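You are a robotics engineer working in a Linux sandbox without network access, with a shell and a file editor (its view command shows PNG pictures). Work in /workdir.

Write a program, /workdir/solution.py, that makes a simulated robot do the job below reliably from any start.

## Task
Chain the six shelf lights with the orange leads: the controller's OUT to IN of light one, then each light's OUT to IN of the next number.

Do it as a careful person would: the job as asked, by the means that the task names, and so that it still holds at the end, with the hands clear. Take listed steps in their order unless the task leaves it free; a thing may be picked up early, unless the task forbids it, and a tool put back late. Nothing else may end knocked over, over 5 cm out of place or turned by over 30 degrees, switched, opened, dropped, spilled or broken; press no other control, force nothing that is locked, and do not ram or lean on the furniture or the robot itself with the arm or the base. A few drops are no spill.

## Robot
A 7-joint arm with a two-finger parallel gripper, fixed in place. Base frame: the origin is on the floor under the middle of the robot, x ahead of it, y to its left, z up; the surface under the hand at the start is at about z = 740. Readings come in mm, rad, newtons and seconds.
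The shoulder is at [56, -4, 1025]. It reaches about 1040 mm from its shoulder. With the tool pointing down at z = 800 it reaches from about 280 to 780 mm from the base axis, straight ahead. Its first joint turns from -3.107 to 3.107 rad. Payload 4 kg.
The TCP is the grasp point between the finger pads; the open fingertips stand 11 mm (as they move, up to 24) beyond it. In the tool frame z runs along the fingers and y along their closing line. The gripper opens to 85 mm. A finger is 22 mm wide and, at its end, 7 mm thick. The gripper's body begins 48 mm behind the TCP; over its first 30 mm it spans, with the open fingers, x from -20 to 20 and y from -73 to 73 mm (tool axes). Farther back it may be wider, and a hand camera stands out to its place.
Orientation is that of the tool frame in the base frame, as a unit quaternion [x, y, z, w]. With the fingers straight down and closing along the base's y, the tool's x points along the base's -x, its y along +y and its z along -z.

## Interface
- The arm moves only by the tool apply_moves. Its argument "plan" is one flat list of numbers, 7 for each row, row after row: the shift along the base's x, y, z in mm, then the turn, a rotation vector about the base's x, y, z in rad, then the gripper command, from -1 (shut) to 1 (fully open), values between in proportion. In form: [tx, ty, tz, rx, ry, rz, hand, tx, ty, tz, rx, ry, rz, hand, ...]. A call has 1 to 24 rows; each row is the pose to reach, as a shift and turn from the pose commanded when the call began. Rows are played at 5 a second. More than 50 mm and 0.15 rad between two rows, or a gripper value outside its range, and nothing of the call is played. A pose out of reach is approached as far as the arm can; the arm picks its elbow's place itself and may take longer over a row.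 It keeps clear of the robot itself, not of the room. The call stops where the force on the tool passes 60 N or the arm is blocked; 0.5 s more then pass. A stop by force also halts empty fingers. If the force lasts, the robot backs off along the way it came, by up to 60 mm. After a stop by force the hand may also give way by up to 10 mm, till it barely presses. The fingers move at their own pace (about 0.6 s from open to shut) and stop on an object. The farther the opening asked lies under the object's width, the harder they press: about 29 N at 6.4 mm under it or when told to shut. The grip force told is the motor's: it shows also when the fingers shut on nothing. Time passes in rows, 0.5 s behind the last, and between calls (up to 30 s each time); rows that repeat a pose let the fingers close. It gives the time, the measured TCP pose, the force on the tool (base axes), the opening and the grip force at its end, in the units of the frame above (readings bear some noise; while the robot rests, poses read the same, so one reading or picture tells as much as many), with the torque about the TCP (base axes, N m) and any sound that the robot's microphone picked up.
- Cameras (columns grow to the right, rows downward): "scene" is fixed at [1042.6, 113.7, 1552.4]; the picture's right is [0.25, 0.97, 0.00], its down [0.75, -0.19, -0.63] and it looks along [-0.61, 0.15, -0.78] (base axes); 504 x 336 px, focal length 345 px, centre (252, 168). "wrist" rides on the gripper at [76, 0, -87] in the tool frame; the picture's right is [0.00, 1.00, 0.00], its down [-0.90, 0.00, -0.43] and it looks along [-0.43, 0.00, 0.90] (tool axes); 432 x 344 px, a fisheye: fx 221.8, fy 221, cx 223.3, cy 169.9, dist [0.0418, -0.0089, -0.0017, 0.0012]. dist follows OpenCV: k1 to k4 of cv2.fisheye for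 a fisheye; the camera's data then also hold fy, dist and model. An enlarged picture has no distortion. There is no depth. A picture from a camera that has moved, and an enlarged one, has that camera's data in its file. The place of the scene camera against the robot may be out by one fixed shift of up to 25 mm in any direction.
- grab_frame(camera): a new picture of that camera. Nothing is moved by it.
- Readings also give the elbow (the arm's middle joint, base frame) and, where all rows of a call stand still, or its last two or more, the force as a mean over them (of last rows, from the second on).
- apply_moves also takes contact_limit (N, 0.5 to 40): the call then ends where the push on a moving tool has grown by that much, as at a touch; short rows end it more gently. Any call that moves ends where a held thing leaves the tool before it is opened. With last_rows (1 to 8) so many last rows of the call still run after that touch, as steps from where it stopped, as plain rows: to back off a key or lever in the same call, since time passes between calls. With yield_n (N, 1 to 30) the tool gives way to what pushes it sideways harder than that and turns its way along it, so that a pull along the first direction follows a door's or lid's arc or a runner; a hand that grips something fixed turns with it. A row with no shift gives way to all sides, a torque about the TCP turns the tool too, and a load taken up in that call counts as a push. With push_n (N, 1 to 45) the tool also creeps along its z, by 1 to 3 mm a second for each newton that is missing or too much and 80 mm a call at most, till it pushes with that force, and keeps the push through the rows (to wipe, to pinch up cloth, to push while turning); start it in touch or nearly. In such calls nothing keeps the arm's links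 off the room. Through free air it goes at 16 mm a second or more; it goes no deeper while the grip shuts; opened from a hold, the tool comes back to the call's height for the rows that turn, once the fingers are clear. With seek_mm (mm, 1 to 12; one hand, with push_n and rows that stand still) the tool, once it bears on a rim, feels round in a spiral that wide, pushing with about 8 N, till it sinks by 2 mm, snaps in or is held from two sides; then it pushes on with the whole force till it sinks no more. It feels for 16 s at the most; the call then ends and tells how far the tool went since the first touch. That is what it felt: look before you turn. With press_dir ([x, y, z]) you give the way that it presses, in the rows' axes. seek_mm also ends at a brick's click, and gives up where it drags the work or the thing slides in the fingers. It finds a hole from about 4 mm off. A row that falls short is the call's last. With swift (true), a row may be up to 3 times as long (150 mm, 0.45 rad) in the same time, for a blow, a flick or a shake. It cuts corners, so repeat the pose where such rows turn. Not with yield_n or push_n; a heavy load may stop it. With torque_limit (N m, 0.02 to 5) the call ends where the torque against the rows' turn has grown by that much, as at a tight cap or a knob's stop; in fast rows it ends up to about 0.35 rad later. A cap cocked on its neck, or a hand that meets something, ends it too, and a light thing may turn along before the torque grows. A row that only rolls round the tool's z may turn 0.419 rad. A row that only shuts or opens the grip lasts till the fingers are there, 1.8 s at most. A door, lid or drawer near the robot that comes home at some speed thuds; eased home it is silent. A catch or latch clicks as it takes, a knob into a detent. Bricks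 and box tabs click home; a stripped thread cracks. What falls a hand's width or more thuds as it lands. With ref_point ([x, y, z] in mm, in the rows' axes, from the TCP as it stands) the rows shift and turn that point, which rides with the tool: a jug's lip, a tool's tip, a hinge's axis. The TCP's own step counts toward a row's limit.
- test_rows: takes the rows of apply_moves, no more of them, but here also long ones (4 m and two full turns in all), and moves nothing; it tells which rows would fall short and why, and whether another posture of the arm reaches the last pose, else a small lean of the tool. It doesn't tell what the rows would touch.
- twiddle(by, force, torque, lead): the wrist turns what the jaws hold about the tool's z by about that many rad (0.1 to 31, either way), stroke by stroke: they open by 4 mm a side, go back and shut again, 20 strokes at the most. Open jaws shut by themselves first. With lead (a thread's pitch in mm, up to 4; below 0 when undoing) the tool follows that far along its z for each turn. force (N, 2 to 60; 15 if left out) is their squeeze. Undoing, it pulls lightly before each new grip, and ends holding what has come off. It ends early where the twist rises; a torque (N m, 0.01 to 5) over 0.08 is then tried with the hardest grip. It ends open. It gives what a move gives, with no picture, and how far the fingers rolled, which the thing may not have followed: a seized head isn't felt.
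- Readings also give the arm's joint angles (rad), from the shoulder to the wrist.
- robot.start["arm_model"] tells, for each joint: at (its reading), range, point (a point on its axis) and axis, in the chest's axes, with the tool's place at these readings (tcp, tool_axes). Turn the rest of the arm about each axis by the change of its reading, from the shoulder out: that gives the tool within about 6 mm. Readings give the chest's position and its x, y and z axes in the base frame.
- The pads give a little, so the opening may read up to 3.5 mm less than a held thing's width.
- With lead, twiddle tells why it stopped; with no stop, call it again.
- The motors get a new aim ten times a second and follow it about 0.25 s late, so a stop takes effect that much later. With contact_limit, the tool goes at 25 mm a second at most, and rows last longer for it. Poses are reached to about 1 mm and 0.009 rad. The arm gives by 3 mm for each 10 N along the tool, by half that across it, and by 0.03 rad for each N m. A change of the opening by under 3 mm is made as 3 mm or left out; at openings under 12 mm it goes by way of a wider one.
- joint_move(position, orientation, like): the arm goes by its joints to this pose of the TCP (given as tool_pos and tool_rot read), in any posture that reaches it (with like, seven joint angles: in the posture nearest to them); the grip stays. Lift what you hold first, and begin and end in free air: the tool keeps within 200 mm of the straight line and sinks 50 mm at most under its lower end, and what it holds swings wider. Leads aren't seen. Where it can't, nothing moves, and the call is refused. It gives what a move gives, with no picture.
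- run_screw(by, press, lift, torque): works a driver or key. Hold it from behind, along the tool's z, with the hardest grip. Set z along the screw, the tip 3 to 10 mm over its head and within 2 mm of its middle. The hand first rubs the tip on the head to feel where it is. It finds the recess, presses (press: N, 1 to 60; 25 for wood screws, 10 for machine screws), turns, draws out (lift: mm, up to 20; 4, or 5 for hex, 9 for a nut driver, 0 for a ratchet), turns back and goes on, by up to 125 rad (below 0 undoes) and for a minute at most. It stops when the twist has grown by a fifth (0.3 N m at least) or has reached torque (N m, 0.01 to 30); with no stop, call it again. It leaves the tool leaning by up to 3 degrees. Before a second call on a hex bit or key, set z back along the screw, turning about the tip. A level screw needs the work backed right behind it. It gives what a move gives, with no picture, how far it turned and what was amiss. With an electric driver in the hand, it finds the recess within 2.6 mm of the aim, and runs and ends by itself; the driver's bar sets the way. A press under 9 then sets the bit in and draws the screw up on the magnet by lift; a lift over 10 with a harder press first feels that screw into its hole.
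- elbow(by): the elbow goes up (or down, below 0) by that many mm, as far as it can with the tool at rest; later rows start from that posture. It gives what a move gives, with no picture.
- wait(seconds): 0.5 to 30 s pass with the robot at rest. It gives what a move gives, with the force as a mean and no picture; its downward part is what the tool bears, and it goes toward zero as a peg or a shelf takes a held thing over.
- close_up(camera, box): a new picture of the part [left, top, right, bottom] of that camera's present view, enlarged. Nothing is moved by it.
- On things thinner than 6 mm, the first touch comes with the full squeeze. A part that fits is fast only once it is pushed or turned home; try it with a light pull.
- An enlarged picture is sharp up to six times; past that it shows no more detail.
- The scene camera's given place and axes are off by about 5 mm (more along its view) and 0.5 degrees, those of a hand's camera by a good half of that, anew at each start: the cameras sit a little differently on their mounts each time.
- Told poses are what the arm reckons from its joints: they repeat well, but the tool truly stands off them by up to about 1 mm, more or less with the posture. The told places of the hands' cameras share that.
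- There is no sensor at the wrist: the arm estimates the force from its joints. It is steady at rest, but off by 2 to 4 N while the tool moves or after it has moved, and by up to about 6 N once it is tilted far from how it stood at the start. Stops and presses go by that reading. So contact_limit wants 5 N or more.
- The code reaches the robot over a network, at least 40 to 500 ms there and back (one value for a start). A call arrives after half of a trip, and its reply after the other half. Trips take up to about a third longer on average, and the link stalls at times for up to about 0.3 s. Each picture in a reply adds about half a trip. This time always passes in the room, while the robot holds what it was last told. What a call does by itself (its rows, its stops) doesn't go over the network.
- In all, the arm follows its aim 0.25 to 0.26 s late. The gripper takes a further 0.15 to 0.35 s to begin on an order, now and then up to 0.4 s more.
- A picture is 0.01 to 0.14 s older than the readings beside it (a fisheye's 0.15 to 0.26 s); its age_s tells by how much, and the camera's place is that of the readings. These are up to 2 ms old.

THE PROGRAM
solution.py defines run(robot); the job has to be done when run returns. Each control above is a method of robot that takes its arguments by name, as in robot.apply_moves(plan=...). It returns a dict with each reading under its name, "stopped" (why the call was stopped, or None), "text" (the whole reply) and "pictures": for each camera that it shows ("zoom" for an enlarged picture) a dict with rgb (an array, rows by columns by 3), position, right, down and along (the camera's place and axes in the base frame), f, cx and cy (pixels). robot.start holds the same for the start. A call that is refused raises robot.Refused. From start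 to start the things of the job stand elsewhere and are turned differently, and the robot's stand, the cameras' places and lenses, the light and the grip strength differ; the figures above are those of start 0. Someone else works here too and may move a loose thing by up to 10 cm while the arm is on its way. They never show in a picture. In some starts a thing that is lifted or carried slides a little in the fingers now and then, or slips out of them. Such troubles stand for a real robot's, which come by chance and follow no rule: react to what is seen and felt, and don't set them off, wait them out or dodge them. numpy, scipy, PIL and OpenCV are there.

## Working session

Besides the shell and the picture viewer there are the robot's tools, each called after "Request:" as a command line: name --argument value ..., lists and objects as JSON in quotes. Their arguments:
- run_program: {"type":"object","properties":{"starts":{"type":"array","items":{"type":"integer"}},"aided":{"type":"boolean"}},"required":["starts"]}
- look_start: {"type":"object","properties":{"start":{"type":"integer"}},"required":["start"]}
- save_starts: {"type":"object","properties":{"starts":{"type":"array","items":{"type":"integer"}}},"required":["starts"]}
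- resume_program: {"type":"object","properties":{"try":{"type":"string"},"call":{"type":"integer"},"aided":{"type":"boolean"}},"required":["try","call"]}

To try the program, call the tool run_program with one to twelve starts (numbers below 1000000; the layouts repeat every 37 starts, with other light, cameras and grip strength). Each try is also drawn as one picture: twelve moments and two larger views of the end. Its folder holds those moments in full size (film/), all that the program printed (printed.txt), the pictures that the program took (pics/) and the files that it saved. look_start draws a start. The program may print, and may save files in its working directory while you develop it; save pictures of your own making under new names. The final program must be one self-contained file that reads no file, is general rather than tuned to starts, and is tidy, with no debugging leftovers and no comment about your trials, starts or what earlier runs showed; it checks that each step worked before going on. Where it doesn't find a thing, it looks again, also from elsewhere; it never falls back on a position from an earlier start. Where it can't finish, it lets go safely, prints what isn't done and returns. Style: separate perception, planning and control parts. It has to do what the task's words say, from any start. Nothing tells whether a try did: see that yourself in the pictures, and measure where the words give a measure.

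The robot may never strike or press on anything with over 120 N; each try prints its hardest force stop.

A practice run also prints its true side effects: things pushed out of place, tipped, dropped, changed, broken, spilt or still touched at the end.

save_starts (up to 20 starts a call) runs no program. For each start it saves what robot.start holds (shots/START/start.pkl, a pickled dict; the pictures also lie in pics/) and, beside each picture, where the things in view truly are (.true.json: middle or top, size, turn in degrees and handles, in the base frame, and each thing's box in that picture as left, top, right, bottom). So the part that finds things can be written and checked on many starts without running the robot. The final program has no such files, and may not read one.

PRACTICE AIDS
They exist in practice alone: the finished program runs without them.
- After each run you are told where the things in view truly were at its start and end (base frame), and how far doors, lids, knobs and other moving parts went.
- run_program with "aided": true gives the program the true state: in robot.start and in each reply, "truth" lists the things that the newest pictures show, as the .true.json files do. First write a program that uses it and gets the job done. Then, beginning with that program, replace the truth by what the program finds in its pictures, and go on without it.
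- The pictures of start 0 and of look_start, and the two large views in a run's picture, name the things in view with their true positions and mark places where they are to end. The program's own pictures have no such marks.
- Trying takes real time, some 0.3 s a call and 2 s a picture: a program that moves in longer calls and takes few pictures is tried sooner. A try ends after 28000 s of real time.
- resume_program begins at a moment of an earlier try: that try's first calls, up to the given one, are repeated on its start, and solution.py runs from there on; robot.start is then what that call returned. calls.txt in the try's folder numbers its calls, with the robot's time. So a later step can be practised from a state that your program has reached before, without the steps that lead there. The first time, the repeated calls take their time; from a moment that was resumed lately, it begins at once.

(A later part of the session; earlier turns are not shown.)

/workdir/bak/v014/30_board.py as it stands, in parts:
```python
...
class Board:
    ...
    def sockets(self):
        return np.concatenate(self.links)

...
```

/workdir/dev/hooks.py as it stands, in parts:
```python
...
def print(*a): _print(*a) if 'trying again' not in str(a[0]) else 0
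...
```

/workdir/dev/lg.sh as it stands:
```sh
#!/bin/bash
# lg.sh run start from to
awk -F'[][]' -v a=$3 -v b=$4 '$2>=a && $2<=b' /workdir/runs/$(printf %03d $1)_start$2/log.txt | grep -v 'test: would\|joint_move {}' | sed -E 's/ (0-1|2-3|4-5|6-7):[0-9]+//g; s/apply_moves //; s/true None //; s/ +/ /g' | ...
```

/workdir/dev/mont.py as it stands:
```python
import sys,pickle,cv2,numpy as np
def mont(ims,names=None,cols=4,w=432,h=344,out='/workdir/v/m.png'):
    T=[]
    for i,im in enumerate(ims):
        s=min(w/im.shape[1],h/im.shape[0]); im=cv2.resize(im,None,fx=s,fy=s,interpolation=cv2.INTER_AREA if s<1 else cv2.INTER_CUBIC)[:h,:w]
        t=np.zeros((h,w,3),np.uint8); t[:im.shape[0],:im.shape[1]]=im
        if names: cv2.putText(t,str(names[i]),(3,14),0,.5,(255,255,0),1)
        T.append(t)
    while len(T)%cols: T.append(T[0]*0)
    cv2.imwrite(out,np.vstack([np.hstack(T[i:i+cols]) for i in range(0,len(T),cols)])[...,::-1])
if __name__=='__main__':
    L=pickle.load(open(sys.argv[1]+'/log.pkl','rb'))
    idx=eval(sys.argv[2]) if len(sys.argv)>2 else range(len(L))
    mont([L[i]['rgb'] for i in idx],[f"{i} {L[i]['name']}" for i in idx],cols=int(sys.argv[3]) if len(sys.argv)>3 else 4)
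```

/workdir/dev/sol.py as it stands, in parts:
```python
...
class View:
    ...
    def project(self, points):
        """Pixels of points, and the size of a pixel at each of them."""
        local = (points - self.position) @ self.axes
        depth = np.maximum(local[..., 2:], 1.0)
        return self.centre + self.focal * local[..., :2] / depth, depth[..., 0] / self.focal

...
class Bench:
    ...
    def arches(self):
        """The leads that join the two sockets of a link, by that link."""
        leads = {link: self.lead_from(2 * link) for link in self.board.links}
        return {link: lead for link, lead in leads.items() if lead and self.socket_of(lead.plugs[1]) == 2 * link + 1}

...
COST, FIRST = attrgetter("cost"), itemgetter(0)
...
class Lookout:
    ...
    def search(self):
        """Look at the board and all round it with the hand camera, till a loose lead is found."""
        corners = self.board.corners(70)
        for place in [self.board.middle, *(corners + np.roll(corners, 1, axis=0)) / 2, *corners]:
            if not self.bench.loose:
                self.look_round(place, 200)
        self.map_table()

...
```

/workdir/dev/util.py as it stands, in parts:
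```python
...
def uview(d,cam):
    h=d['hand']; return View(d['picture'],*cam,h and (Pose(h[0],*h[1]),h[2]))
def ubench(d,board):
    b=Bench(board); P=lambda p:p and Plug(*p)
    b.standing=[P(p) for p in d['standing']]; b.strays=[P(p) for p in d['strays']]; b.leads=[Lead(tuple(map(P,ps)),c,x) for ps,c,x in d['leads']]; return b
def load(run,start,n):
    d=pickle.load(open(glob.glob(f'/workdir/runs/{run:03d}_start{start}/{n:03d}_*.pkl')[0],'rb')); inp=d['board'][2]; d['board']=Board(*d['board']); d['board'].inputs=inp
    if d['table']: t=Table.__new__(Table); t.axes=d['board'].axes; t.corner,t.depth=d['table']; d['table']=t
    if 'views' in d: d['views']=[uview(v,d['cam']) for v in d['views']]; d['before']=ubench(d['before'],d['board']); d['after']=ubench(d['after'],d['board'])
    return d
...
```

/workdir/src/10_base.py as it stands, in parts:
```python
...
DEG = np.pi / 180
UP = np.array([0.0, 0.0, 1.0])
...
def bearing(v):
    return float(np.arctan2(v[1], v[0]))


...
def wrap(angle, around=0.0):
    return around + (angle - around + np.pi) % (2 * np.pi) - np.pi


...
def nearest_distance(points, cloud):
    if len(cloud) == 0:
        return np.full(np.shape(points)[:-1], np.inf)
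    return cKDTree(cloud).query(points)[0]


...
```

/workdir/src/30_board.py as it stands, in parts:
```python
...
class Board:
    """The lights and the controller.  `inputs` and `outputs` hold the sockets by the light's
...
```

Request:
run_program --starts '[3700,3701,3703,3704,3711,7402,7405,7406,7407,7408,7409,7410]'

```text
start 3700: the program ran to its end; ended at 1029 s after 533 calls; force stops 0; side effects: none; picture: runs/020_start3700/film.png
truly, at the start (base frame, mm): orange lead middle [291.0, 507.0, 744.0]; orange plug middle [199.0, 395.0, 746.0], turned -39.0 degrees; orange plug middle [384.0, 618.0, 746.0], turned -39.0 degrees; orange lead middle [331.0, 235.0, 744.0]; orange plug middle [424.0, 124.0, 746.0], turned 40.0 degrees; orange plug middle [238.0, 346.0, 746.0], turned 40.0 degrees; orange lead middle [367.0, 261.0, 744.0]; orange plug middle [467.0, 156.0, 746.0], turned 44.0 degrees; orange plug middle [267.0, 366.0, 746.0], turned 44.0 degrees; orange lead middle [397.0, 282.0, 744.0]; orange plug middle [496.0, 176.0, 746.0], turned 43.0 degrees; orange plug middle [299.0, 388.0, 746.0], turned 43.0 degrees; orange lead middle [658.0, 202.0, 744.0]; orange plug middle [553.0, 103.0, 746.0], turned -47.0 degrees; orange plug middle [763.0, 301.0, 746.0], turned -47.0 degrees; orange lead middle [780.0, 233.0, 744.0]
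truly, at the end (base frame, mm): orange lead middle [441.0, 559.0, 861.0]; orange plug middle [396.0, 526.0, 788.0], turned 60.0 degrees; orange plug middle [454.0, 583.0, 789.0], turned -17.0 degrees; orange lead middle [459.0, 403.0, 820.0]; orange plug middle [548.0, 395.0, 789.0], turned 35.0 degrees; orange plug middle [391.0, 412.0, 788.0], turned -98.0 degrees; orange lead middle [388.0, 499.0, 846.0]; orange plug middle [336.0, 458.0, 788.0], turned -76.0 degrees; orange plug middle [450.0, 480.0, 788.0], turned -125.0 degrees; orange lead middle [495.0, 387.0, 828.0]; orange plug middle [435.0, 374.0, 789.0], turned -117.0 degrees; orange plug middle [494.0, 442.0, 788.0], turned 75.0 degrees; orange lead middle [552.0, 285.0, 858.0]; orange plug middle [490.0, 327.0, 788.0], turned -137.0 degrees; orange plug middle [589.0, 242.0, 789.0], turned -138.0 degrees; orange lead middle [571.0, 312.0, 862.0]
real 2350 sim 1019.1 [] ococococococ {'snap': 12} []

start 3701: the program ran to its end; ended at 1313 s after 699 calls; force stops 0; side effects: none; picture: runs/020_start3701/film.png
truly, at the start (base frame, mm): orange lead middle [327.0, 523.0, 744.0]; orange plug middle [219.0, 427.0, 746.0], turned -48.0 degrees; orange plug middle [435.0, 620.0, 746.0], turned -48.0 degrees; orange lead middle [411.0, 227.0, 744.0]; orange plug middle [514.0, 126.0, 746.0], turned 46.0 degrees; orange plug middle [307.0, 328.0, 746.0], turned 46.0 degrees; orange lead middle [441.0, 255.0, 744.0]; orange plug middle [549.0, 159.0, 746.0], turned 48.0 degrees; orange plug middle [333.0, 351.0, 746.0], turned 48.0 degrees; orange lead middle [462.0, 297.0, 744.0]; orange plug middle [565.0, 195.0, 746.0], turned 45.0 degrees; orange plug middle [360.0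, 399.0, 746.0], turned 45.0 degrees; orange lead middle [765.0, 251.0, 744.0]; orange plug middle [659.0, 153.0, 746.0], turned -47.0 degrees; orange plug middle [872.0, 349.0, 746.0], turned -47.0 degrees; orange lead middle [725.0, 184.0, 744.0]
truly, at the end (base frame, mm): orange lead middle [527.0, 552.0, 819.0]; orange plug middle [463.0, 527.0, 788.0], turned 43.0 degrees; orange plug middle [525.0, 579.0, 788.0], turned 21.0 degrees; orange lead middle [523.0, 386.0, 818.0]; orange plug middle [605.0, 385.0, 788.0], turned 30.0 degrees; orange plug middle [450.0, 413.0, 788.0], turned -102.0 degrees; orange lead middle [453.0, 494.0, 849.0]; orange plug middle [398.0, 464.0, 789.0], turned -158.0 degrees; orange plug middle [514.0, 476.0, 788.0], turned -140.0 degrees; orange lead middle [638.0, 287.0, 844.0]; orange plug middle [583.0, 280.0, 788.0], turned -146.0 degrees; orange plug middle [646.0, 344.0, 788.0], turned 149.0 degrees; orange lead middle [617.0, 285.0, 814.0]; orange plug middle [541.0, 321.0, 789.0], turned -115.0 degrees; orange plug middle [634.0, 229.0, 788.0], turned 77.0 degrees; orange lead middle [501.0, 431.0, 836.0]
real 2740 sim 1301.0 [] oc.................cococfoc...ocfoc {'snap': 12} ['298:plug does not find i']

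start 3703: the program ran to its end; ended at 1066 s after 633 calls; force stops 0; side effects: none; picture: runs/020_start3703/film.png
truly, at the start (base frame, mm): orange lead middle [343.0, 497.0, 744.0]; orange plug middle [238.0, 397.0, 746.0], turned -47.0 degrees; orange plug middle [449.0, 596.0, 746.0], turned -47.0 degrees; orange lead middle [497.0, 154.0, 744.0]; orange plug middle [585.0, 39.0, 746.0], turned 39.0 degrees; orange plug middle [428.0, 280.0, 746.0], turned 22.0 degrees; orange lead middle [441.0, 221.0, 744.0]; orange plug middle [547.0, 122.0, 746.0], turned 45.0 degrees; orange plug middle [340.0, 324.0, 746.0], turned 39.0 degrees; orange lead middle [519.0, 225.0, 744.0]; orange plug middle [623.0, 125.0, 746.0], turned 46.0 degrees; orange plug middle [414.0, 325.0, 746.0], turned 46.0 degrees; orange lead middle [851.0, 202.0, 744.0]; orange plug middle [725.0, 130.0, 746.0], turned -60.0 degrees; orange plug middle [975.0, 277.0, 746.0], turned -58.0 degrees; orange lead middle [772.0, 81.0, 744.0]
truly, at the end (base frame, mm): orange lead middle [525.0, 547.0, 836.0]; orange plug middle [497.0, 489.0, 789.0], turned -152.0 degrees; orange plug middle [558.0, 542.0, 788.0], turned -152.0 degrees; orange lead middle [589.0, 352.0, 851.0]; orange plug middle [530.0, 334.0, 789.0], turned -20.0 degrees; orange plug middle [592.0, 401.0, 788.0], turned 67.0 degrees; orange lead middle [552.0, 355.0, 836.0]; orange plug middle [644.0, 351.0, 789.0], turned 17.0 degrees; orange plug middle [488.0, 375.0, 788.0], turned -106.0 degrees; orange lead middle [477.0, 461.0, 835.0]; orange plug middle [549.0, 440.0, 788.0], turned 37.0 degrees; orange plug middle [435.0, 424.0, 788.0], turned -104.0 degrees; orange lead middle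 [649.0, 259.0, 842.0]; orange plug middle [582.0, 286.0, 788.0], turned -85.0 degrees; orange plug middle [677.0, 196.0, 789.0], turned 144.0 degrees; orange lead middle [687.0, 258.0, 835.0]
real 2452 sim 1057.1 [] oc.ococococfoc {'snap': 12} ['board', 'board']

start 3704: the program ran to its end; ended at 1117 s after 578 calls; force stops 0; side effects: none; picture: runs/020_start3704/film.png
truly, at the start (base frame, mm): orange lead middle [318.0, 492.0, 744.0]; orange plug middle [219.0, 387.0, 746.0], turned -43.0 degrees; orange plug middle [418.0, 597.0, 746.0], turned -43.0 degrees; orange lead middle [365.0, 201.0, 744.0]; orange plug middle [463.0, 94.0, 746.0], turned 42.0 degrees; orange plug middle [268.0, 308.0, 746.0], turned 42.0 degrees; orange lead middle [373.0, 259.0, 744.0]; orange plug middle [475.0, 156.0, 746.0], turned 45.0 degrees; orange plug middle [272.0, 362.0, 746.0], turned 45.0 degrees; orange lead middle [427.0, 249.0, 744.0]; orange plug middle [530.0, 147.0, 746.0], turned 45.0 degrees; orange plug middle [325.0, 351.0, 746.0], turned 45.0 degrees; orange lead middle [659.0, 134.0, 744.0]; orange plug middle [557.0, 31.0, 746.0], turned -45.0 degrees; orange plug middle [761.0, 236.0, 746.0], turned -45.0 degrees; orange lead middle [757.0, 163.0, 744.0]
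truly, at the end (base frame, mm): orange lead middle [473.0, 522.0, 862.0]; orange plug middle [427.0, 492.0, 788.0], turned 54.0 degrees; orange plug middle [489.0, 544.0, 788.0], turned -21.0 degrees; orange lead middle [487.0, 354.0, 823.0]; orange plug middle [570.0, 350.0, 788.0], turned 41.0 degrees; orange plug middle [415.0, 378.0, 789.0], turned -102.0 degrees; orange lead middle [416.0, 466.0, 845.0]; orange plug middle [363.0, 429.0, 788.0], turned -80.0 degrees; orange plug middle [478.0, 441.0, 788.0], turned -119.0 degrees; orange lead middle [456.0, 389.0, 825.0]; orange plug middle [519.0, 401.0, 788.0], turned 49.0 degrees; orange plug middle [455.0, 337.0, 788.0], turned -122.0 degrees; orange lead middle [567.0, 243.0, 857.0]; orange plug middle [598.0, 194.0, 788.0], turned 37.0 degrees; orange plug middle [506.0, 286.0, 788.0], turned 62.0 degrees; orange lead middle [587.0, 260.0, 861.0]
real 2351 sim 1107.2 [] ococo..cpocococ {'snap': 12} []

start 3711: the program ran to its end; ended at 1374 s after 734 calls; force stops 0; side effects: none; picture: runs/020_start3711/film.png
truly, at the start (base frame, mm): orange lead middle [402.0, 510.0, 744.0]; orange plug middle [317.0, 393.0, 746.0], turned -36.0 degrees; orange plug middle [488.0, 627.0, 746.0], turned -36.0 degrees; orange lead middle [503.0, 211.0, 744.0]; orange plug middle [599.0, 102.0, 746.0], turned 41.0 degrees; orange plug middle [408.0, 320.0, 746.0], turned 41.0 degrees; orange lead middle [505.0, 264.0, 744.0]; orange plug middle [607.0, 162.0, 746.0], turned 45.0 degrees; orange plug middle [403.0, 367.0, 746.0], turned 45.0 degrees; orange lead middle [530.0, 290.0, 744.0]; orange plug middle [633.0, 188.0, 746.0], turned 45.0 degrees; orange plug middle [428.0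, 392.0, 746.0], turned 45.0 degrees; orange lead middle [869.0, 226.0, 743.0]; orange plug middle [741.0, 157.0, 746.0], turned -60.0 degrees; orange plug middle [992.0, 301.0, 746.0], turned -54.0 degrees; orange lead middle [764.0, 158.0, 746.0]
truly, at the end (base frame, mm): orange lead middle [574.0, 548.0, 842.0]; orange plug middle [509.0, 532.0, 789.0], turned 18.0 degrees; orange plug middle [578.0, 574.0, 788.0], turned -20.0 degrees; orange lead middle [561.0, 421.0, 816.0]; orange plug middle [629.0, 370.0, 788.0], turned -4.0 degrees; orange plug middle [479.0, 421.0, 788.0], turned -130.0 degrees; orange lead middle [505.0, 481.0, 859.0]; orange plug middle [552.0, 474.0, 789.0], turned 19.0 degrees; orange plug middle [436.0, 479.0, 788.0], turned 27.0 degrees; orange lead middle [660.0, 279.0, 826.0]; orange plug middle [663.0, 324.0, 789.0], turned -142.0 degrees; orange plug middle [592.0, 271.0, 789.0], turned -130.0 degrees; orange lead middle [550.0, 247.0, 808.0]; orange plug middle [633.0, 212.0, 789.0], turned 6.0 degrees; orange plug middle [556.0, 316.0, 789.0], turned 18.0 degrees; orange lead middle [573.0, 426.0, 819.0]
real 3002 sim 1363.6 [] fo.....cococfococfo..rc {'snap': 12, 'thud': 1} ["1236:plug's way is blocke", 'board']

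start 7402: the program ran to its end; ended at 1065 s after 568 calls; force stops 0; side effects: none; picture: runs/020_start7402/film.png
truly, at the start (base frame, mm): orange lead middle [308.0, 550.0, 744.0]; orange plug middle [203.0, 450.0, 746.0], turned -47.0 degrees; orange plug middle [414.0, 648.0, 746.0], turned -47.0 degrees; orange lead middle [427.0, 231.0, 744.0]; orange plug middle [521.0, 121.0, 746.0], turned 41.0 degrees; orange plug middle [333.0, 341.0, 746.0], turned 41.0 degrees; orange lead middle [361.0, 329.0, 744.0]; orange plug middle [457.0, 221.0, 746.0], turned 42.0 degrees; orange plug middle [265.0, 437.0, 746.0], turned 42.0 degrees; orange lead middle [406.0, 336.0, 744.0]; orange plug middle [503.0, 229.0, 746.0], turned 42.0 degrees; orange plug middle [309.0, 444.0, 746.0], turned 42.0 degrees; orange lead middle [679.0, 231.0, 744.0]; orange plug middle [575.0, 130.0, 746.0], turned -46.0 degrees; orange plug middle [782.0, 332.0, 746.0], turned -46.0 degrees; orange lead middle [784.0, 232.0, 744.0]
truly, at the end (base frame, mm): orange lead middle [485.0, 587.0, 852.0]; orange plug middle [427.0, 563.0, 788.0], turned 46.0 degrees; orange plug middle [489.0, 614.0, 788.0], turned -5.0 degrees; orange lead middle [460.0, 459.0, 837.0]; orange plug middle [519.0, 471.0, 788.0], turned 52.0 degrees; orange plug middle [455.0, 407.0, 788.0], turned -105.0 degrees; orange lead middle [497.0, 464.0, 828.0]; orange plug middle [570.0, 421.0, 789.0], turned 22.0 degrees; orange plug middle [415.0, 448.0, 788.0], turned -113.0 degrees; orange lead middle [419.0, 538.0, 843.0]; orange plug middle [363.0, 499.0, 788.0], turned -76.0 degrees; orange plug middle [479.0, 512.0, 789.0], turned -137.0 degrees; orange lead middle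 [572.0, 310.0, 848.0]; orange plug middle [598.0, 264.0, 788.0], turned 44.0 degrees; orange plug middle [506.0, 357.0, 788.0], turned 57.0 degrees; orange lead middle [606.0, 341.0, 829.0]
real 2456 sim 1053.7 [] o...co..coc...oc..ococ {'snap': 12} []

start 7405: the program ran to its end; ended at 962 s after 575 calls; force stops 0; side effects: none; picture: runs/020_start7405/film.png
truly, at the start (base frame, mm): orange lead middle [244.0, 545.0, 744.0]; orange plug middle [120.0, 471.0, 746.0], turned -59.0 degrees; orange plug middle [369.0, 619.0, 746.0], turned -59.0 degrees; orange lead middle [327.0, 253.0, 744.0]; orange plug middle [429.0, 151.0, 746.0], turned 45.0 degrees; orange plug middle [225.0, 355.0, 746.0], turned 45.0 degrees; orange lead middle [354.0, 275.0, 744.0]; orange plug middle [458.0, 174.0, 746.0], turned 46.0 degrees; orange plug middle [251.0, 376.0, 746.0], turned 46.0 degrees; orange lead middle [378.0, 310.0, 744.0]; orange plug middle [481.0, 207.0, 746.0], turned 45.0 degrees; orange plug middle [276.0, 412.0, 746.0], turned 45.0 degrees; orange lead middle [606.0, 165.0, 744.0]; orange plug middle [495.0, 72.0, 746.0], turned -50.0 degrees; orange plug middle [718.0, 258.0, 746.0], turned -50.0 degrees; orange lead middle [762.0, 228.0, 744.0]
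truly, at the end (base frame, mm): orange lead middle [419.0, 582.0, 840.0]; orange plug middle [408.0, 529.0, 789.0], turned 61.0 degrees; orange plug middle [472.0, 579.0, 788.0], turned 169.0 degrees; orange lead middle [438.0, 428.0, 831.0]; orange plug middle [499.0, 436.0, 789.0], turned 50.0 degrees; orange plug middle [434.0, 373.0, 788.0], turned -118.0 degrees; orange lead middle [472.0, 395.0, 823.0]; orange plug middle [549.0, 384.0, 788.0], turned 46.0 degrees; orange plug middle [394.0, 415.0, 788.0], turned -98.0 degrees; orange lead middle [400.0, 506.0, 837.0]; orange plug middle [343.0, 466.0, 788.0], turned -76.0 degrees; orange plug middle [459.0, 477.0, 788.0], turned -127.0 degrees; orange lead middle [544.0, 277.0, 857.0]; orange plug middle [575.0, 228.0, 788.0], turned 54.0 degrees; orange plug middle [484.0, 322.0, 788.0], turned 55.0 degrees; orange lead middle [572.0, 294.0, 859.0]
real 2243 sim 953.1 [] ocococococo.......c {'snap': 12} []

start 7406: the program ran to its end; ended at 1135 s after 583 calls; force stops 0; side effects: none; picture: runs/020_start7406/film.png
truly, at the start (base frame, mm): orange lead middle [327.0, 523.0, 744.0]; orange plug middle [214.0, 432.0, 746.0], turned -51.0 degrees; orange plug middle [439.0, 614.0, 746.0], turned -51.0 degrees; orange lead middle [354.0, 302.0, 744.0]; orange plug middle [463.0, 207.0, 746.0], turned 50.0 degrees; orange plug middle [246.0, 399.0, 746.0], turned 48.0 degrees; orange lead middle [425.0, 220.0, 744.0]; orange plug middle [540.0, 131.0, 746.0], turned 55.0 degrees; orange plug middle [315.0, 313.0, 746.0], turned 50.0 degrees; orange lead middle [445.0, 303.0, 744.0]; orange plug middle [546.0, 199.0, 746.0], turned 44.0 degrees; orange plug middle [344.0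, 407.0, 746.0], turned 44.0 degrees; orange lead middle [773.0, 291.0, 744.0]; orange plug middle [706.0, 162.0, 746.0], turned -28.0 degrees; orange plug middle [840.0, 419.0, 746.0], turned -28.0 degrees; orange lead middle [728.0, 162.0, 744.0]
truly, at the end (base frame, mm): orange lead middle [507.0, 557.0, 853.0]; orange plug middle [452.0, 532.0, 788.0], turned 42.0 degrees; orange plug middle [512.0, 586.0, 788.0], turned -9.0 degrees; orange lead middle [445.0, 507.0, 844.0]; orange plug middle [390.0, 467.0, 788.0], turned -81.0 degrees; orange plug middle [505.0, 483.0, 788.0], turned -141.0 degrees; orange lead middle [508.0, 398.0, 830.0]; orange plug middle [599.0, 394.0, 788.0], turned 32.0 degrees; orange plug middle [443.0, 418.0, 788.0], turned -100.0 degrees; orange lead middle [503.0, 427.0, 861.0]; orange plug middle [547.0, 444.0, 788.0], turned 161.0 degrees; orange plug middle [485.0, 378.0, 788.0], turned -133.0 degrees; orange lead middle [628.0, 315.0, 855.0]; orange plug middle [580.0, 289.0, 788.0], turned -24.0 degrees; orange plug middle [641.0, 355.0, 788.0], turned 97.0 degrees; orange lead middle [611.0, 287.0, 843.0]
real 2513 sim 1123.5 [] oc...o...coc...focococ {'snap': 12} []

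start 7407: the program ran to its end; ended at 1148 s after 634 calls; force stops 0; side effects: none; picture: runs/020_start7407/film.png
truly, at the start (base frame, mm): orange lead middle [282.0, 573.0, 744.0]; orange plug middle [195.0, 458.0, 746.0], turned -37.0 degrees; orange plug middle [370.0, 688.0, 746.0], turned -37.0 degrees; orange lead middle [350.0, 287.0, 744.0]; orange plug middle [444.0, 177.0, 746.0], turned 40.0 degrees; orange plug middle [257.0, 398.0, 746.0], turned 40.0 degrees; orange lead middle [363.0, 335.0, 744.0]; orange plug middle [466.0, 233.0, 746.0], turned 45.0 degrees; orange plug middle [261.0, 438.0, 746.0], turned 45.0 degrees; orange lead middle [392.0, 366.0, 744.0]; orange plug middle [501.0, 271.0, 746.0], turned 49.0 degrees; orange plug middle [284.0, 462.0, 746.0], turned 49.0 degrees; orange lead middle [629.0, 281.0, 745.0]; orange plug middle [515.0, 191.0, 746.0], turned -50.0 degrees; orange plug middle [746.0, 365.0, 748.0], turned -55.0 degrees; orange lead middle [728.0, 358.0, 744.0]
truly, at the end (base frame, mm): orange lead middle [464.0, 657.0, 809.0]; orange plug middle [410.0, 612.0, 788.0], turned 40.0 degrees; orange plug middle [471.0, 663.0, 791.0], turned 91.0 degrees; orange lead middle [440.0, 512.0, 826.0]; orange plug middle [503.0, 521.0, 788.0], turned 21.0 degrees; orange plug middle [440.0, 457.0, 788.0], turned -123.0 degrees; orange lead middle [467.0, 470.0, 826.0]; orange plug middle [555.0, 471.0, 788.0], turned 28.0 degrees; orange plug middle [399.0, 497.0, 788.0], turned -104.0 degrees; orange lead middle [398.0, 575.0, 854.0]; orange plug middle [346.0, 547.0, 788.0], turned -86.0 degrees; orange plug middle [462.0, 561.0, 789.0], turned -132.0 degrees; orange lead middle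 [554.0, 390.0, 841.0]; orange plug middle [586.0, 316.0, 788.0], turned 36.0 degrees; orange plug middle [492.0, 407.0, 789.0], turned 19.0 degrees; orange lead middle [585.0, 371.0, 846.0]
real 2788 sim 1137.9 [] fo...rcpocococococ {'snap': 12} []

start 7408: the program ran to its end; ended at 1365 s after 670 calls; force stops 0; side effects: none; picture: runs/020_start7408/film.png
truly, at the start (base frame, mm): orange lead middle [362.0, 486.0, 744.0]; orange plug middle [264.0, 379.0, 746.0], turned -43.0 degrees; orange plug middle [460.0, 592.0, 746.0], turned -43.0 degrees; orange lead middle [492.0, 166.0, 744.0]; orange plug middle [586.0, 56.0, 746.0], turned 40.0 degrees; orange plug middle [399.0, 276.0, 746.0], turned 40.0 degrees; orange lead middle [442.0, 228.0, 744.0]; orange plug middle [548.0, 130.0, 746.0], turned 47.0 degrees; orange plug middle [337.0, 327.0, 746.0], turned 46.0 degrees; orange lead middle [518.0, 214.0, 744.0]; orange plug middle [619.0, 111.0, 746.0], turned 45.0 degrees; orange plug middle [416.0, 317.0, 746.0], turned 45.0 degrees; orange lead middle [779.0, 220.0, 744.0]; orange plug middle [678.0, 117.0, 746.0], turned -44.0 degrees; orange plug middle [880.0, 324.0, 746.0], turned -44.0 degrees; orange lead middle [870.0, 167.0, 744.0]
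truly, at the end (base frame, mm): orange lead middle [524.0, 565.0, 832.0]; orange plug middle [495.0, 504.0, 788.0], turned -151.0 degrees; orange plug middle [555.0, 558.0, 788.0], turned -164.0 degrees; orange lead middle [653.0, 269.0, 816.0]; orange plug middle [584.0, 302.0, 788.0], turned -153.0 degrees; orange plug middle [680.0, 214.0, 788.0], turned -166.0 degrees; orange lead middle [578.0, 414.0, 821.0]; orange plug middle [591.0, 417.0, 788.0], turned -92.0 degrees; orange plug middle [531.0, 350.0, 788.0], turned -127.0 degrees; orange lead middle [487.0, 469.0, 853.0]; orange plug middle [434.0, 438.0, 788.0], turned -164.0 degrees; orange plug middle [549.0, 455.0, 789.0], turned -143.0 degrees; orange lead middle [568.0, 407.0, 818.0]; orange plug middle [644.0, 368.0, 788.0], turned 15.0 degrees; orange plug middle [488.0, 389.0, 788.0], turned -111.0 degrees; orange lead middle [690.0, 275.0, 840.0]
real 2685 sim 1353.7 [] o...rco..cocfocopcfoc {'snap': 12} ['967:plug has turned in t']

start 7409: the program ran to its end; ended at 1088 s after 615 calls; force stops 0; side effects: none; picture: runs/020_start7409/film.png
truly, at the start (base frame, mm): orange lead middle [349.0, 493.0, 744.0]; orange plug middle [242.0, 395.0, 746.0], turned -48.0 degrees; orange plug middle [457.0, 590.0, 746.0], turned -48.0 degrees; orange lead middle [484.0, 143.0, 744.0]; orange plug middle [592.0, 47.0, 746.0], turned 48.0 degrees; orange plug middle [376.0, 239.0, 746.0], turned 48.0 degrees; orange lead middle [474.0, 213.0, 744.0]; orange plug middle [578.0, 113.0, 746.0], turned 46.0 degrees; orange plug middle [370.0, 314.0, 746.0], turned 46.0 degrees; orange lead middle [495.0, 255.0, 744.0]; orange plug middle [597.0, 152.0, 746.0], turned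 45.0 degrees; orange plug middle [392.0, 357.0, 746.0], turned 45.0 degrees; orange lead middle [811.0, 190.0, 744.0]; orange plug middle [692.0, 109.0, 746.0], turned -55.0 degrees; orange plug middle [930.0, 273.0, 746.0], turned -53.0 degrees; orange lead middle [778.0, 130.0, 744.0]
truly, at the end (base frame, mm): orange lead middle [565.0, 518.0, 853.0]; orange plug middle [507.0, 497.0, 788.0], turned 38.0 degrees; orange plug middle [572.0, 546.0, 789.0], turned -14.0 degrees; orange lead middle [569.0, 377.0, 863.0]; orange plug middle [595.0, 401.0, 788.0], turned 88.0 degrees; orange plug middle [528.0, 341.0, 788.0], turned 55.0 degrees; orange lead middle [561.0, 366.0, 814.0]; orange plug middle [643.0, 348.0, 788.0], turned 26.0 degrees; orange plug middle [489.0, 384.0, 788.0], turned -107.0 degrees; orange lead middle [497.0, 463.0, 851.0]; orange plug middle [440.0, 437.0, 789.0], turned -165.0 degrees; orange plug middle [556.0, 444.0, 788.0], turned -143.0 degrees; orange lead middle [622.0, 294.0, 834.0]; orange plug middle [682.0, 306.0, 789.0], turned -69.0 degrees; orange plug middle [616.0, 245.0, 788.0], turned -138.0 degrees; orange lead middle [623.0, 253.0, 847.0]
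real 2466 sim 1078.0 [] oco...cococfocfoc {'snap': 12} ['board']

start 7410: the program ran to its end; ended at 1161 s after 624 calls; force stops 0; side effects: none; picture: runs/020_start7410/film.png
truly, at the start (base frame, mm): orange lead middle [283.0, 433.0, 744.0]; orange plug middle [164.0, 352.0, 746.0], turned -56.0 degrees; orange plug middle [403.0, 515.0, 746.0], turned -56.0 degrees; orange lead middle [445.0, 77.0, 744.0]; orange plug middle [538.0, -34.0, 746.0], turned 42.0 degrees; orange plug middle [361.0, 195.0, 746.0], turned 33.0 degrees; orange lead middle [386.0, 156.0, 744.0]; orange plug middle [495.0, 60.0, 746.0], turned 49.0 degrees; orange plug middle [278.0, 252.0, 746.0], turned 49.0 degrees; orange lead middle [405.0, 187.0, 744.0]; orange plug middle [511.0, 88.0, 746.0], turned 47.0 degrees; orange plug middle [299.0, 286.0, 746.0], turned 47.0 degrees; orange lead middle [709.0, 43.0, 744.0]; orange plug middle [630.0, -77.0, 746.0], turned -38.0 degrees; orange plug middle [763.0, 176.0, 746.0], turned -15.0 degrees; orange lead middle [712.0, 110.0, 743.0]
truly, at the end (base frame, mm): orange lead middle [431.0, 480.0, 846.0]; orange plug middle [487.0, 487.0, 788.0], turned 43.0 degrees; orange plug middle [428.0, 431.0, 788.0], turned -103.0 degrees; orange lead middle [507.0, 294.0, 861.0]; orange plug middle [467.0, 278.0, 789.0], turned -22.0 degrees; orange plug middle [526.0, 346.0, 788.0], turned 6.0 degrees; orange lead middle [502.0, 289.0, 845.0]; orange plug middle [580.0, 298.0, 788.0], turned -171.0 degrees; orange plug middle [423.0, 316.0, 789.0], turned 163.0 degrees; orange lead middle [419.0, 391.0, 857.0]; orange plug middle [368.0, 364.0, 788.0], turned -75.0 degrees; orange plug middle [483.0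, 384.0, 788.0], turned -109.0 degrees; orange lead middle [620.0, 202.0, 844.0]; orange plug middle [564.0, 193.0, 788.0], turned -33.0 degrees; orange plug middle [624.0, 260.0, 789.0], turned 7.0 degrees; orange lead middle [594.0, 208.0, 828.0]
real 2504 sim 1150.8 [] ococo...cococ..co..c... {'snap': 12} ['829:plug has turned in t']
```

```bash
cd /workdir && cp -r src bak/v020; grep -h TOP runs/020_*/log.txt | tr '\n' ' '; echo; W=190 N=60 dev/lg.sh 20 7407 290 460; tail -3 runs/020_start7407/log.txt | cut -c1-200
```

```text
[60] TOP seen 776.45 felt 776.9 [49] TOP seen 776.91 felt 776.8 [46] TOP seen 778.0 felt 776.9 [56] TOP seen 776.1 felt 776.6 [50] TOP seen 776.16 felt 776.1 [52] TOP seen 776.75 felt 776.2 [46] TOP seen 777.43 felt 777.2 [54] TOP seen 775.82 felt 776.4 [48] TOP seen 776.79 felt 776.5 [54] TOP seen 776.89 felt 776.6 [43] TOP seen 776.92 felt 777.0 [53] TOP seen 776.57 felt 776.4 
[320] look 10 4 .x.......... 1-(-102,-59,6):9 (302,-91,6)-(14,-104,6):1 (326,-199,6)-(39,-169,6):1 (303,-143,6)-(14,-138,6):1 (368,-138,6)-(413,147,6):1 (350,263,6)-(460,-3,6):2 strays []
[320] plan close 8.28 grip [-102 -59 6] pitch 0 c 2.02 slant -68 az -27 roll 0 -> 0 az -48 aside 0 spot None
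[336] aim 11 [-1.1 0.1 0. ] -
[352] held 12 [-1.8 0. 23.2] -68 gap 11.9
[360] down 14 6 False [ 0.9 0.4 -9.3]
[363] {'contact_limit': 6} [450.0, 663.9, 803.9] F [1.7, -2.5, 0.1] gap 11.9 ["stopped in row 11
[363] down 14 6 True [-0.2 0.1 -0.4]
[365] down 8 None False [ 0. -0.2 -0.9]
[368] {'contact_limit': 24.0} [449.9, 663.9, 800.9] F [1.9, -3.1, 1.0] gap 11.9 ["stopped in row 14
[368] down 40 24.0 True [-0.1 0.2 -2.1]
[374] {'contact_limit': 40.0} [451.4, 664.0, 797.9] F [-0.8, -5.2, 2.6] gap 11.9 ["stopped in row 23
[374] down 40 40.0 True [ 1.5 0.1 -3. ]
[390] look 13 4 xx.......... (302,-91,6)-(14,-104,6):1 (326,-199,6)-(39,-169,6):1 (303,-143,6)-(14,-138,6):1 (368,-138,6)-(413,147,6):1 (350,263,6)-(460,-3,6):2 strays []
[390] plan press 0.11 grip [ 9 170 51] pitch 86 c 0.11 slant 35 az 135 roll -2 -> 0 az 135 aside [] spot None
[405] aim 14 [-1.9 0.2 -0. ] -
[416] {'contact_limit': 40.0} [461.4, 662.2, 802.7] F [0.0, -4.2, 2.2] gap 11.9 ['heard: snap', "stopped in row 24
[416] down 40 40.0 True [ 1.6 -0.1 -5.8]
[439] look 15 4 xx.......... (302,-91,6)-(14,-104,6):1 (326,-199,6)-(39,-169,6):1 (303,-143,6)-(14,-138,6):1 (368,-138,6)-(413,147,6):1 (350,263,6)-(460,-3,6):2 strays []
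[439] plan open 4.86 grip [ 14 -104 6] pitch 0 c 0.49 slant 35 az 92 roll 0 -> 2 az -88 aside 0 spot ([-79, -56], 134)
[1107] look 45 4 xxxxxxxxxxxx 10-11:8 0-1:24 2-3:5 4-5:20 6-7:13 8-9:8 strays []
[1122] look 46 4 xxxxxxxxxxxx 0-1:24 2-3:8 4-5:20 6-7:15 8-9:8 10-11:8 strays []
[1138] look 47 4 xxxxxxxxxxxx 0-1:24 2-3:8 4-5:21 6-7:16 8-9:8 10-11:9 strays []
```

```bash
cd /workdir && cat > dev/t33.py <<'E'
from util import *
r,s,k=map(int,sys.argv[1:4]); ims=[];names=[]
for n in map(int,sys.argv[4:]):
    d=load(r,s,n); b=d['board']; p=b.sockets[k]
    if 'views' in d: V=d['views']; q=d['after'].standing[k]; print(n,q and (q.centre-p,q.direction,q.misfit))
    else: V=[uview(d.get('wrist') or d['view'],d['cam'])]
    for v in V[:4]:
        c,ps=v.project(p+20*UP); h=int(55/ps); im=cv2.getRectSubPix(np.clip(v.rgb,0,255).astype(np.uint8),(2*h,2*h),tuple(map(float,c))); ims.append(im); names.append(n)
mont(ims,names,4,300,300)
E
python3 dev/t33.py 20 7407 0 13 47 12 14
```

```text
13 (array([ 0.7, -0.3, 14.6]), array([-0.1,  0. , -1. ]), np.float64(0.5477288522940975))
47 (array([ 0.9,  0.2, 14.8]), array([-0.1, -0. , -1. ]), np.float64(0.6308228807423717))
```

View /workdir/v/m.png

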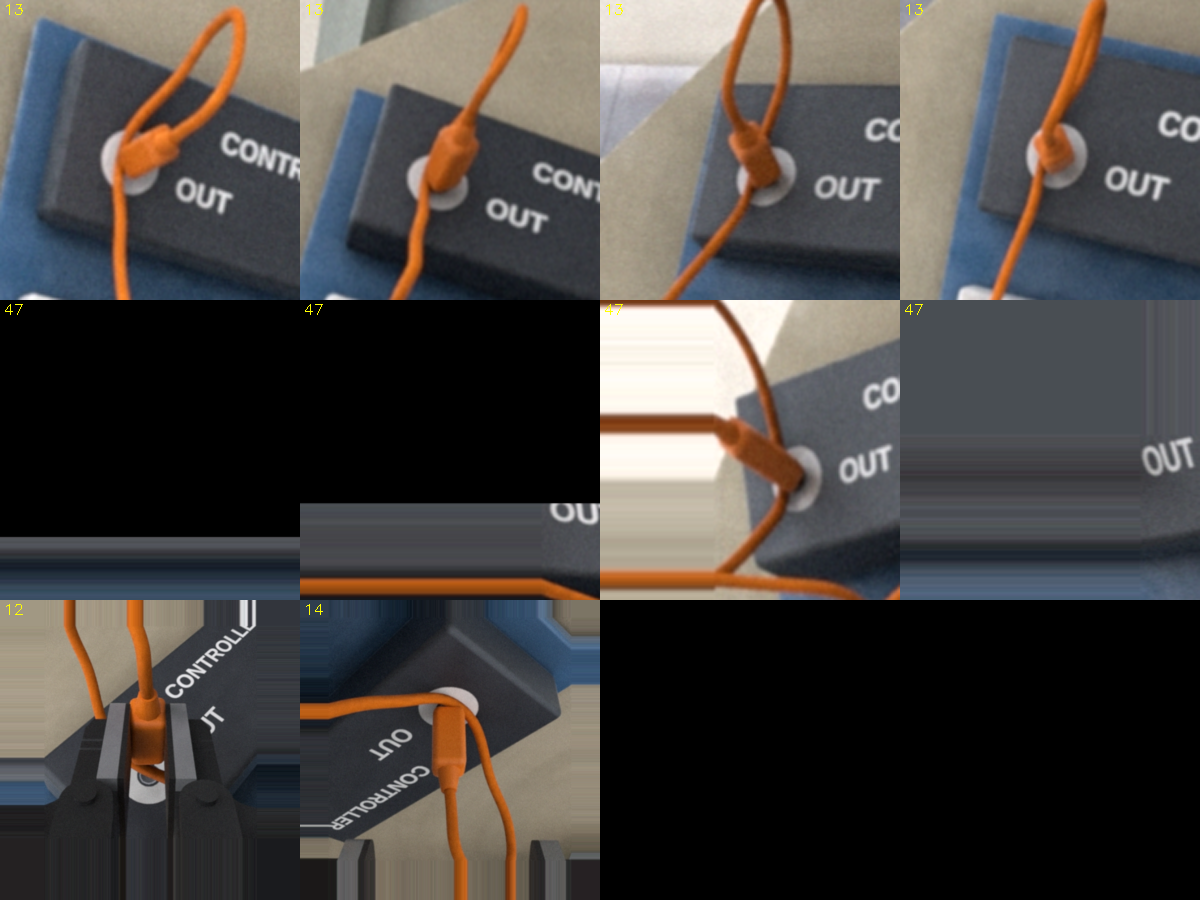

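```bash
cd /workdir && cat > dev/t34.py <<'E'
from util import *
R=[]
for f in sorted(glob.glob('runs/0[12]?_start*/log.txt')):
    r,s=int(f[5:8]),int(f.split('start')[1].split('/')[0])
    if r<17: continue
    L=open(f).read().split('\n')
    for i,l in enumerate(L):
        m=re.search(r'^\[(\d+)\] plan close ([\d.]+) .* slant (-?\d+) az (-?\d+) roll -?\d+ -> (\d+) az (-?\d+)',l)
        if not m or int(m[1])>1500: continue
        j=next((j for j in range(i,len(L)) if ' look ' in L[j]),None)
        if not j: continue
        n=int(L[j].split()[2]); seg=' '.join(L[i:j]); k=int(m[5])
        d=pickle.load(open(glob.glob(f'runs/{r:03d}_start{s}/{n:03d}_*.pkl')[0],'rb')); b=Board(*d['board']); B=ubench(d['after'],b)
        lean=int(m[6])*DEG+bearing(b.axes[:,1])+np.pi*(int(m[3])<0); dev=wrap(lean-bearing(b.sockets[k]-b.sockets[k^1]))/DEG
        a=B.arches.get(k//2); dist=a and round(nearest_distance(b.sockets[k],a.cord))
        R.append((abs(round(dev)),k,int(m[3]),dist,'snap' in seg,float(m[2]),f'{r}.{s}'))
for x in sorted(R,key=FIRST):
    if x[0]>100 or not x[4] or (x[3] or 0)<25: print(*x,end=' | ')
print(len(R))
E
python3 dev/t34.py
python3 - <<'E'
import glob,re
for f in sorted(glob.glob('runs/020_start*/log.txt')):
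    o=[]
    for l in open(f):
        m=re.search(r'held \d+ \[.*\] (-?\d+)',l)
        if m: o.append([m[1]+':'])
        m=re.search(r'down (\d+) (\S+) (\w+) \[(.*)\]',l)
        if m and o and m[1] in('8','11'): o[-1].append(str(-float(m[4].split()[2])))
    print(f[14:18],' '.join(x[0]+','.join(x[1:]) for x in o))
E
```

```text
40 5 -42 36 False 2.83 20.3704 | 44 8 42 None False 3.67 20.7410 | 51 5 -42 37 False 3.0 17.38 | 81 11 -42 18 True 6.91 17.38 | 83 0 35 None False 2.03 18.3704 | 83 0 -42 None False 2.0 18.3704 | 95 0 -60 None False 5.09 18.3704 | 95 0 58 38 False 5.3 18.3704 | 101 6 -42 33 True 4.88 20.7409 | 102 6 50 33 True 4.87 17.46 | 102 6 42 33 True 4.91 18.3709 | 102 6 -42 34 True 6.54 18.3711 | 104 6 50 33 True 5.56 17.44 | 105 11 42 35 True 4.38 20.3701 | 106 6 35 None True 6.37 18.3708 | 107 0 35 None False 2.07 18.3704 | 108 0 -60 34 True 8.15 20.3701 | 109 6 35 39 True 4.14 17.39 | 112 11 50 None True 8.27 18.3709 | 112 11 15 33 True 5.13 20.3703 | 112 11 -60 33 True 12.29 20.7409 | 113 11 30 37 True 5.15 20.7407 | 115 0 -60 34 True 6.21 18.3703 | 115 0 -52 40 True 5.27 19.3703 | 116 6 42 36 True 6.73 18.3707 | 116 6 30 38 True 2.7 20.3700 | 116 6 -42 34 True 5.08 20.7406 | 116 6 50 35 True 6.83 20.7407 | 119 0 -68 38 True 7.68 18.3706 | 120 0 -60 None False 7.46 20.3701 | 121 0 -60 36 True 5.94 17.4 | 121 0 -60 40 True 6.02 18.3700 | 121 0 -52 None False 5.23 18.3704 | 121 0 -60 35 True 6.2 20.3700 | 121 0 -60 34 True 5.93 20.3704 | 124 11 -52 32 True 14.44 17.48 | 124 0 42 35 True 5.29 17.5 | 124 0 50 35 True 5.41 18.3705 | 129 0 -68 40 True 7.15 18.3711 | 129 0 -68 40 False 7.36 19.3711 | 129 0 -68 34 True 7.42 20.3711 | 130 0 -68 34 True 7.7 17.46 | 130 0 -68 34 True 7.57 17.48 | 130 0 -68 39 True 7.28 18.3709 | 131 0 -68 41 True 7.2 17.6 |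 131 0 -68 34 True 7.42 20.7409 | 132 0 -68 39 True 7.38 17.38 | 132 0 -68 41 True 7.29 18.3701 | 132 0 -68 35 True 7.5 20.7406 | 136 0 -68 34 True 8.06 17.39 | 136 0 -68 44 False 8.51 18.3702 | 136 0 -68 40 True 8.1 20.7402 | 138 0 -68 38 True 9.2 17.44 | 138 0 -68 37 True 9.69 18.3707 | 138 6 -60 27 True 9.34 20.3711 | 138 0 -68 5 False 8.28 20.7407 | 140 0 42 35 True 4.92 20.7405 | 142 6 50 34 True 5.61 17.45 | 142 6 -60 31 True 9.69 20.7408 | 211
3700 -42:1.0 -60:1.2 35:2.4 50:2.1 35:1.4 -52:1.0 -42:1.3 30:1.9 -52:1.9 35:1.2 30:1.3 42:1.6
3701 -52:1.1 -60:0.7,-0.2,9.4,5.5,2.5,5.4,5.6,4.6,4.7,5.3,4.9,5.2,5.4,3.7,6.3,5.2,4.8,6.1 -60:0.9 -42:1.0 -52:3.7 35:1.9 -52:1.1 35:1.1 50:0.7,5.0,3.2,6.4 35:1.0 35:1.3 42:1.6 42:1.0
3703 42:1.5 -68:-0.1,7.8 35:2.0 35:2.6 35:1.3 -60:1.0 35:1.0 -42:3.8 35:0.9 30:1.8 -42:2.5 15:1.8
3704 -42:1.2 -60:1.1 35:1.6 42:1.8 35:0.4,1.7,7.4 -42:1.1 35:1.7 50:2.7 35:3.2 42:2.9 42:1.8 42:1.4
3711 -52:0.7,-0.0,8.7,6.3,2.5,7.5 -68:0.9 35:1.6 42:1.0 35:1.1 35:1.0 35:1.8 -60:1.1 30:1.8 35:1.4 -42:0.8,4.1,7.0 -68:2.8
7402 -52:0.7,5.1,2.1,7.5 -68:1.4 35:0.8,1.5,7.3 58:1.4 35:1.3 42:0.6,1.8,5.8,7.9 35:1.6 30:0.5,1.1,8.1 35:2.7 42:1.9 35:1.2 50:1.7
7405 -42:1.7 42:3.4 35:1.6 42:1.8 35:3.1 -52:3.1 42:2.0 42:0.8 35:1.5 42:1.8 -42:0.8,5.4,3.9,1.6,4.6,5.0,4.9,7.6 35:1.9
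7406 -52:2.0 -68:0.2,3.0,5.4,7.7 35:0.7,1.0,5.3,8.3 -60:3.2 35:1.9 -52:0.8,5.7,1.0,7.6 -42:1.2 -42:1.1 35:1.9 30:2.0 35:2.1 35:1.8
7407 -52:0.6,3.3,4.1,6.7 -68:0.9 35:1.5 -68:1.4 35:1.5 -52:1.6 42:1.2 50:2.5 -52:0.9 -42:1.5 42:2.3 30:0.9
7408 35:0.5,2.9,3.7,6.5 -68:1.7 -42:0.4,0.5,8.4 -60:3.2 35:2.0 35:1.1 35:1.0 -60:1.3 35:1.2 42:1.6 -42:3.3 -52:3.2
7409 -52:1.8 -68:1.0 -42:0.3,3.1,4.3,7.4 -42:5.0 35:1.5 -52:1.8 35:2.0 -42:1.7 -42:1.0 -60:2.1 35:1.3 -60:0.9
7410 35:1.2 35:1.1 35:1.9 -42:3.7 35:0.7,3.2,5.2,6.4 -42:4.2 35:1.4 -42:3.2 -52:1.9 42:0.1,4.8,7.4 -30:1.3 35:-0.0,4.5,6.9 -60:0.6,3.3,3.9,7.4
```

```bash
cd /workdir && f() { W=175 N=$5 dev/lg.sh $1 $2 $3 $4 | grep -v "'contact_limit': 6}" | sed 's/\["stopped in row/[r/; s/.contact_limit.: //'; echo; }; f 20 3701 175 232 24; f 20 7408 915 1130 36; f 20 7410 770 900 30; f 20 3711 1130 1330 40
```

```text
[179] look 6 4 .x.......... (-123,-55,6)-1:6 (404,-35,6)-(416,254,6):1 (427,-110,6)-(431,178,6):2 (319,-157,6)-(32,-161,6):1 (20,-74,6)-(307,-73,6):1 (34,-126,6)-(321,-110,6):
[179] plan close 7.46 grip [-123 -55 6] pitch 0 c 2.22 slant -60 az 0 roll 0 -> 0 az -66 aside 0 spot None
[191] aim 7 [-0.4 0.7 -0. ] -
[208] held 8 [-0.6 -0. 25. ] -60 gap 12.2
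[214] down 14 6 True [ 0. 0.9 -7. ]
[217] down 8 None False [-0.1 0.1 -0.7]
[221] down 11 None False [ 0.3 -0.1 0.2]
[226] down 11 None False [ 0.6 0.9 -9.4]
[230] down 11 None False [-0.1 0.7 -5.5]

[924] aim 33 [-0. -0.2 -0. ] -
[950] held 34 [-5.3 -0. 24.4] 35 gap 12.2
[956] down 14 6 True [-0.1 0.4 -6.9]
[959] down 8 None False [ 0.2 -0.3 -1.2]
[962] {24.0} [578.4, 319.3, 810.9] F [2.9, 1.4, -0.2] gap 12.2 [r 11
[962] down 40 24.0 True [ 0.3 0.2 -1.4]
[967] {40.0} [578.4, 319.8, 802.4] F [0.8, 1.0, 2.5] gap 12.2 [r 21
[967] down 40 40.0 True [ 0. 0.5 -8.5]
[967] FAIL the plug has turned in the fingers (array([578.4, 319.8, 802.4]), 12.2)
[971] {15} [576.5, 319.2, 802.9] F [-1.8, -0.1, 1.0] gap 12.2 [r 2
[994] look 35 5 xxxxxxxxx... 8-(389,-124,6):7 (490,234,6)-(517,-53,6):1 strays []
[994] plan press 0.09 grip [200 -1 52] pitch 86 c 0.09 slant 35 az -112 roll 0 -> 8 az -112 aside [] spot None
[1009] aim 36 [-1.1 -0.5 0. ] -
[1021] {40.0} [588.5, 292.8, 802.7] F [0.1, -1.0, 4.3] gap 12.2 ['heard: snap', "stopped in row 19
[1021] down 40 40.0 True [ 1.4 -0.4 -7.5]
[1042] look 37 4 xxxxxxxxx... (392,-125,6)-8:8 (490,234,6)-(517,-53,6):1 strays []
[1042] plan close 0.85 grip [ 392 -125 6] pitch 0 c 0.52 slant 42 az -127 roll 0 -> 9 az -125 aside 0 spot None
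[1060] aim 38 [-0.1 0.4 -0. ] -
[1077] held 39 [-3.4 -0. 25.7] 42 gap 12.2
[1083] down 14 6 True [-1.4 -0.7 -6.7]
[1086] down 8 None False [-0.6 -0.1 -1.6]
[1090] {24.0} [685.4, 194.6, 806.4] F [-4.2, -2.4, 4.6] gap 12.2 ['heard: snap', "stopped in row 14
[1090] down 40 24.0 True [ 0.1 -0.2 -5.5]
[1114] look 40 4 xxxxxxxxxx.. 9-8:18 (490,234,6)-(517,-53,6):1 strays []
[1114] plan fetch 1.33 grip [517 -53 6] pitch 0 c 0.48 slant -108 az 7 roll 0 -> None az 90 aside 10 spot ([436, -127], -90)

[772] look 31 4 xxxxxxxx.x.. 9-(433,206,6):8 strays [(396, 112, 6)]
[772] plan close 3.67 grip [433 206 6] pitch 0 c 0.52 slant 42 az -29 roll 0 -> 8 az 134 aside 0 spot None
[784] aim 32 [-0. -0.1 -0. ] -
[804] held 33 [-3. -0. 25.5] 42 gap 12.0
[809] down 14 6 True [ 0.1 0. -3.6]
[812] down 8 None False [-0.1 0.3 -0.1]
[816] down 11 None False [ 0.2 0.1 -4.8]
[822] down 11 None False [ 0.4 0. -7.4]
[824] {24.0} [506.2, 230.7, 812.7] F [0.9, 0.8, -2.4] gap 12.0 [r 11
[824] down 40 24.0 True [ 1. 0.3 -1.3]
[829] {40.0} [507.3, 230.4, 801.2] F [0.6, -0.1, 1.8] gap 12.0 [r 22
[829] down 40 40.0 True [ 1.1 -0.3 -11.5]
[829] FAIL the plug has turned in the fingers (array([507.3, 230.4, 801.2]), 12.0)
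[864] look 34 5 xxxxxxxx.x.. strays [(433, 201, 13), (396, 112, 6)]
[886] look 35 5 xxxxxxxx.x.. (486,-161,6)-(396,112,6):1 9-(433,201,13):10 strays []
[886] plan close 3.54 grip [433 201 13] pitch 35 c 2.16 slant -30 az -192 roll 0 -> 8 az -22 aside 0 spot None

[1139] aim 42 [-0.5 -0.1 -0. ] -
[1164] held 43 [ 4.1 0. 25.2] -42 gap 12.1
[1169] down 14 6 True [-0.1 -1. -4.9]
[1172] down 8 None False [ 0. -0.1 -0.8]
[1176] down 11 None False [-0.4 0.2 -4.1]
[1181] down 11 None False [ 0.8 -1.2 -7. ]
[1184] {24.0} [687.4, 360.7, 810.0] F [3.1, -1.5, 2.2] gap 12.1 [r 14
[1184] down 40 24.0 True [ 0.1 0.1 -2.6]
[1189] {40.0} [688.0, 360.2, 804.6] F [1.3, -1.3, 2.5] gap 12.1 ['heard: snap', "stopped in row 22
[1189] down 40 40.0 True [ 0.6 -0.5 -5.4]
[1206] look 44 4 xxxxxxxxxx.x 11-(437,33,8):8 8-9:13 strays []
[1206] plan relay 5.93 grip [437 33 8] pitch 0 c 0.48 slant -108 az 11 roll 0 -> None az -6 aside 0 spot ([210, -104], -215)
[1221] aim 45 [ 0.1 -0.5 -0. ] -
[1236] FAIL the plug's way is blocked (array([537. , 247. , 781.1]), 12.1)
[1243] {} [699.1, 209.0, 835.5] F [0.7, 1.2, 0.1] gap 20.7 ['heard: thud']
[1274] BOARD MOVED [-32.7 -10. 0. ] -8.0
[1274] look 46 5 xxxxxxxxxx.x 11-(439,12,10):8 8-9:13 strays []
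[1274] plan close 3.41 grip [439 12 10] pitch 4 c 1.94 slant -68 az 46 roll 0 -> 10 az 14 aside 22 spot None
[1288] aim 47 [-0.1 0.5 -0. ] -
[1305] held 48 [-2.1 -0. 20.8] -68 gap 16.4
[1309] down 14 6 True [-1.1 0.9 -3.6]
[1311] down 8 None False [ 0.3 -0.1 -2.8]
[1315] {24.0} [579.4, 255.8, 797.8] F [-4.0, -3.0, 5.4] gap 12.1 ['heard: snap', "stopped in row 15
[1315] down 40 24.0 True [ 0.3 -0.1 -8.2]
[1330] look 49 4 xxxxxxxxxxxx 10-11:14 8-9:13 strays []
```

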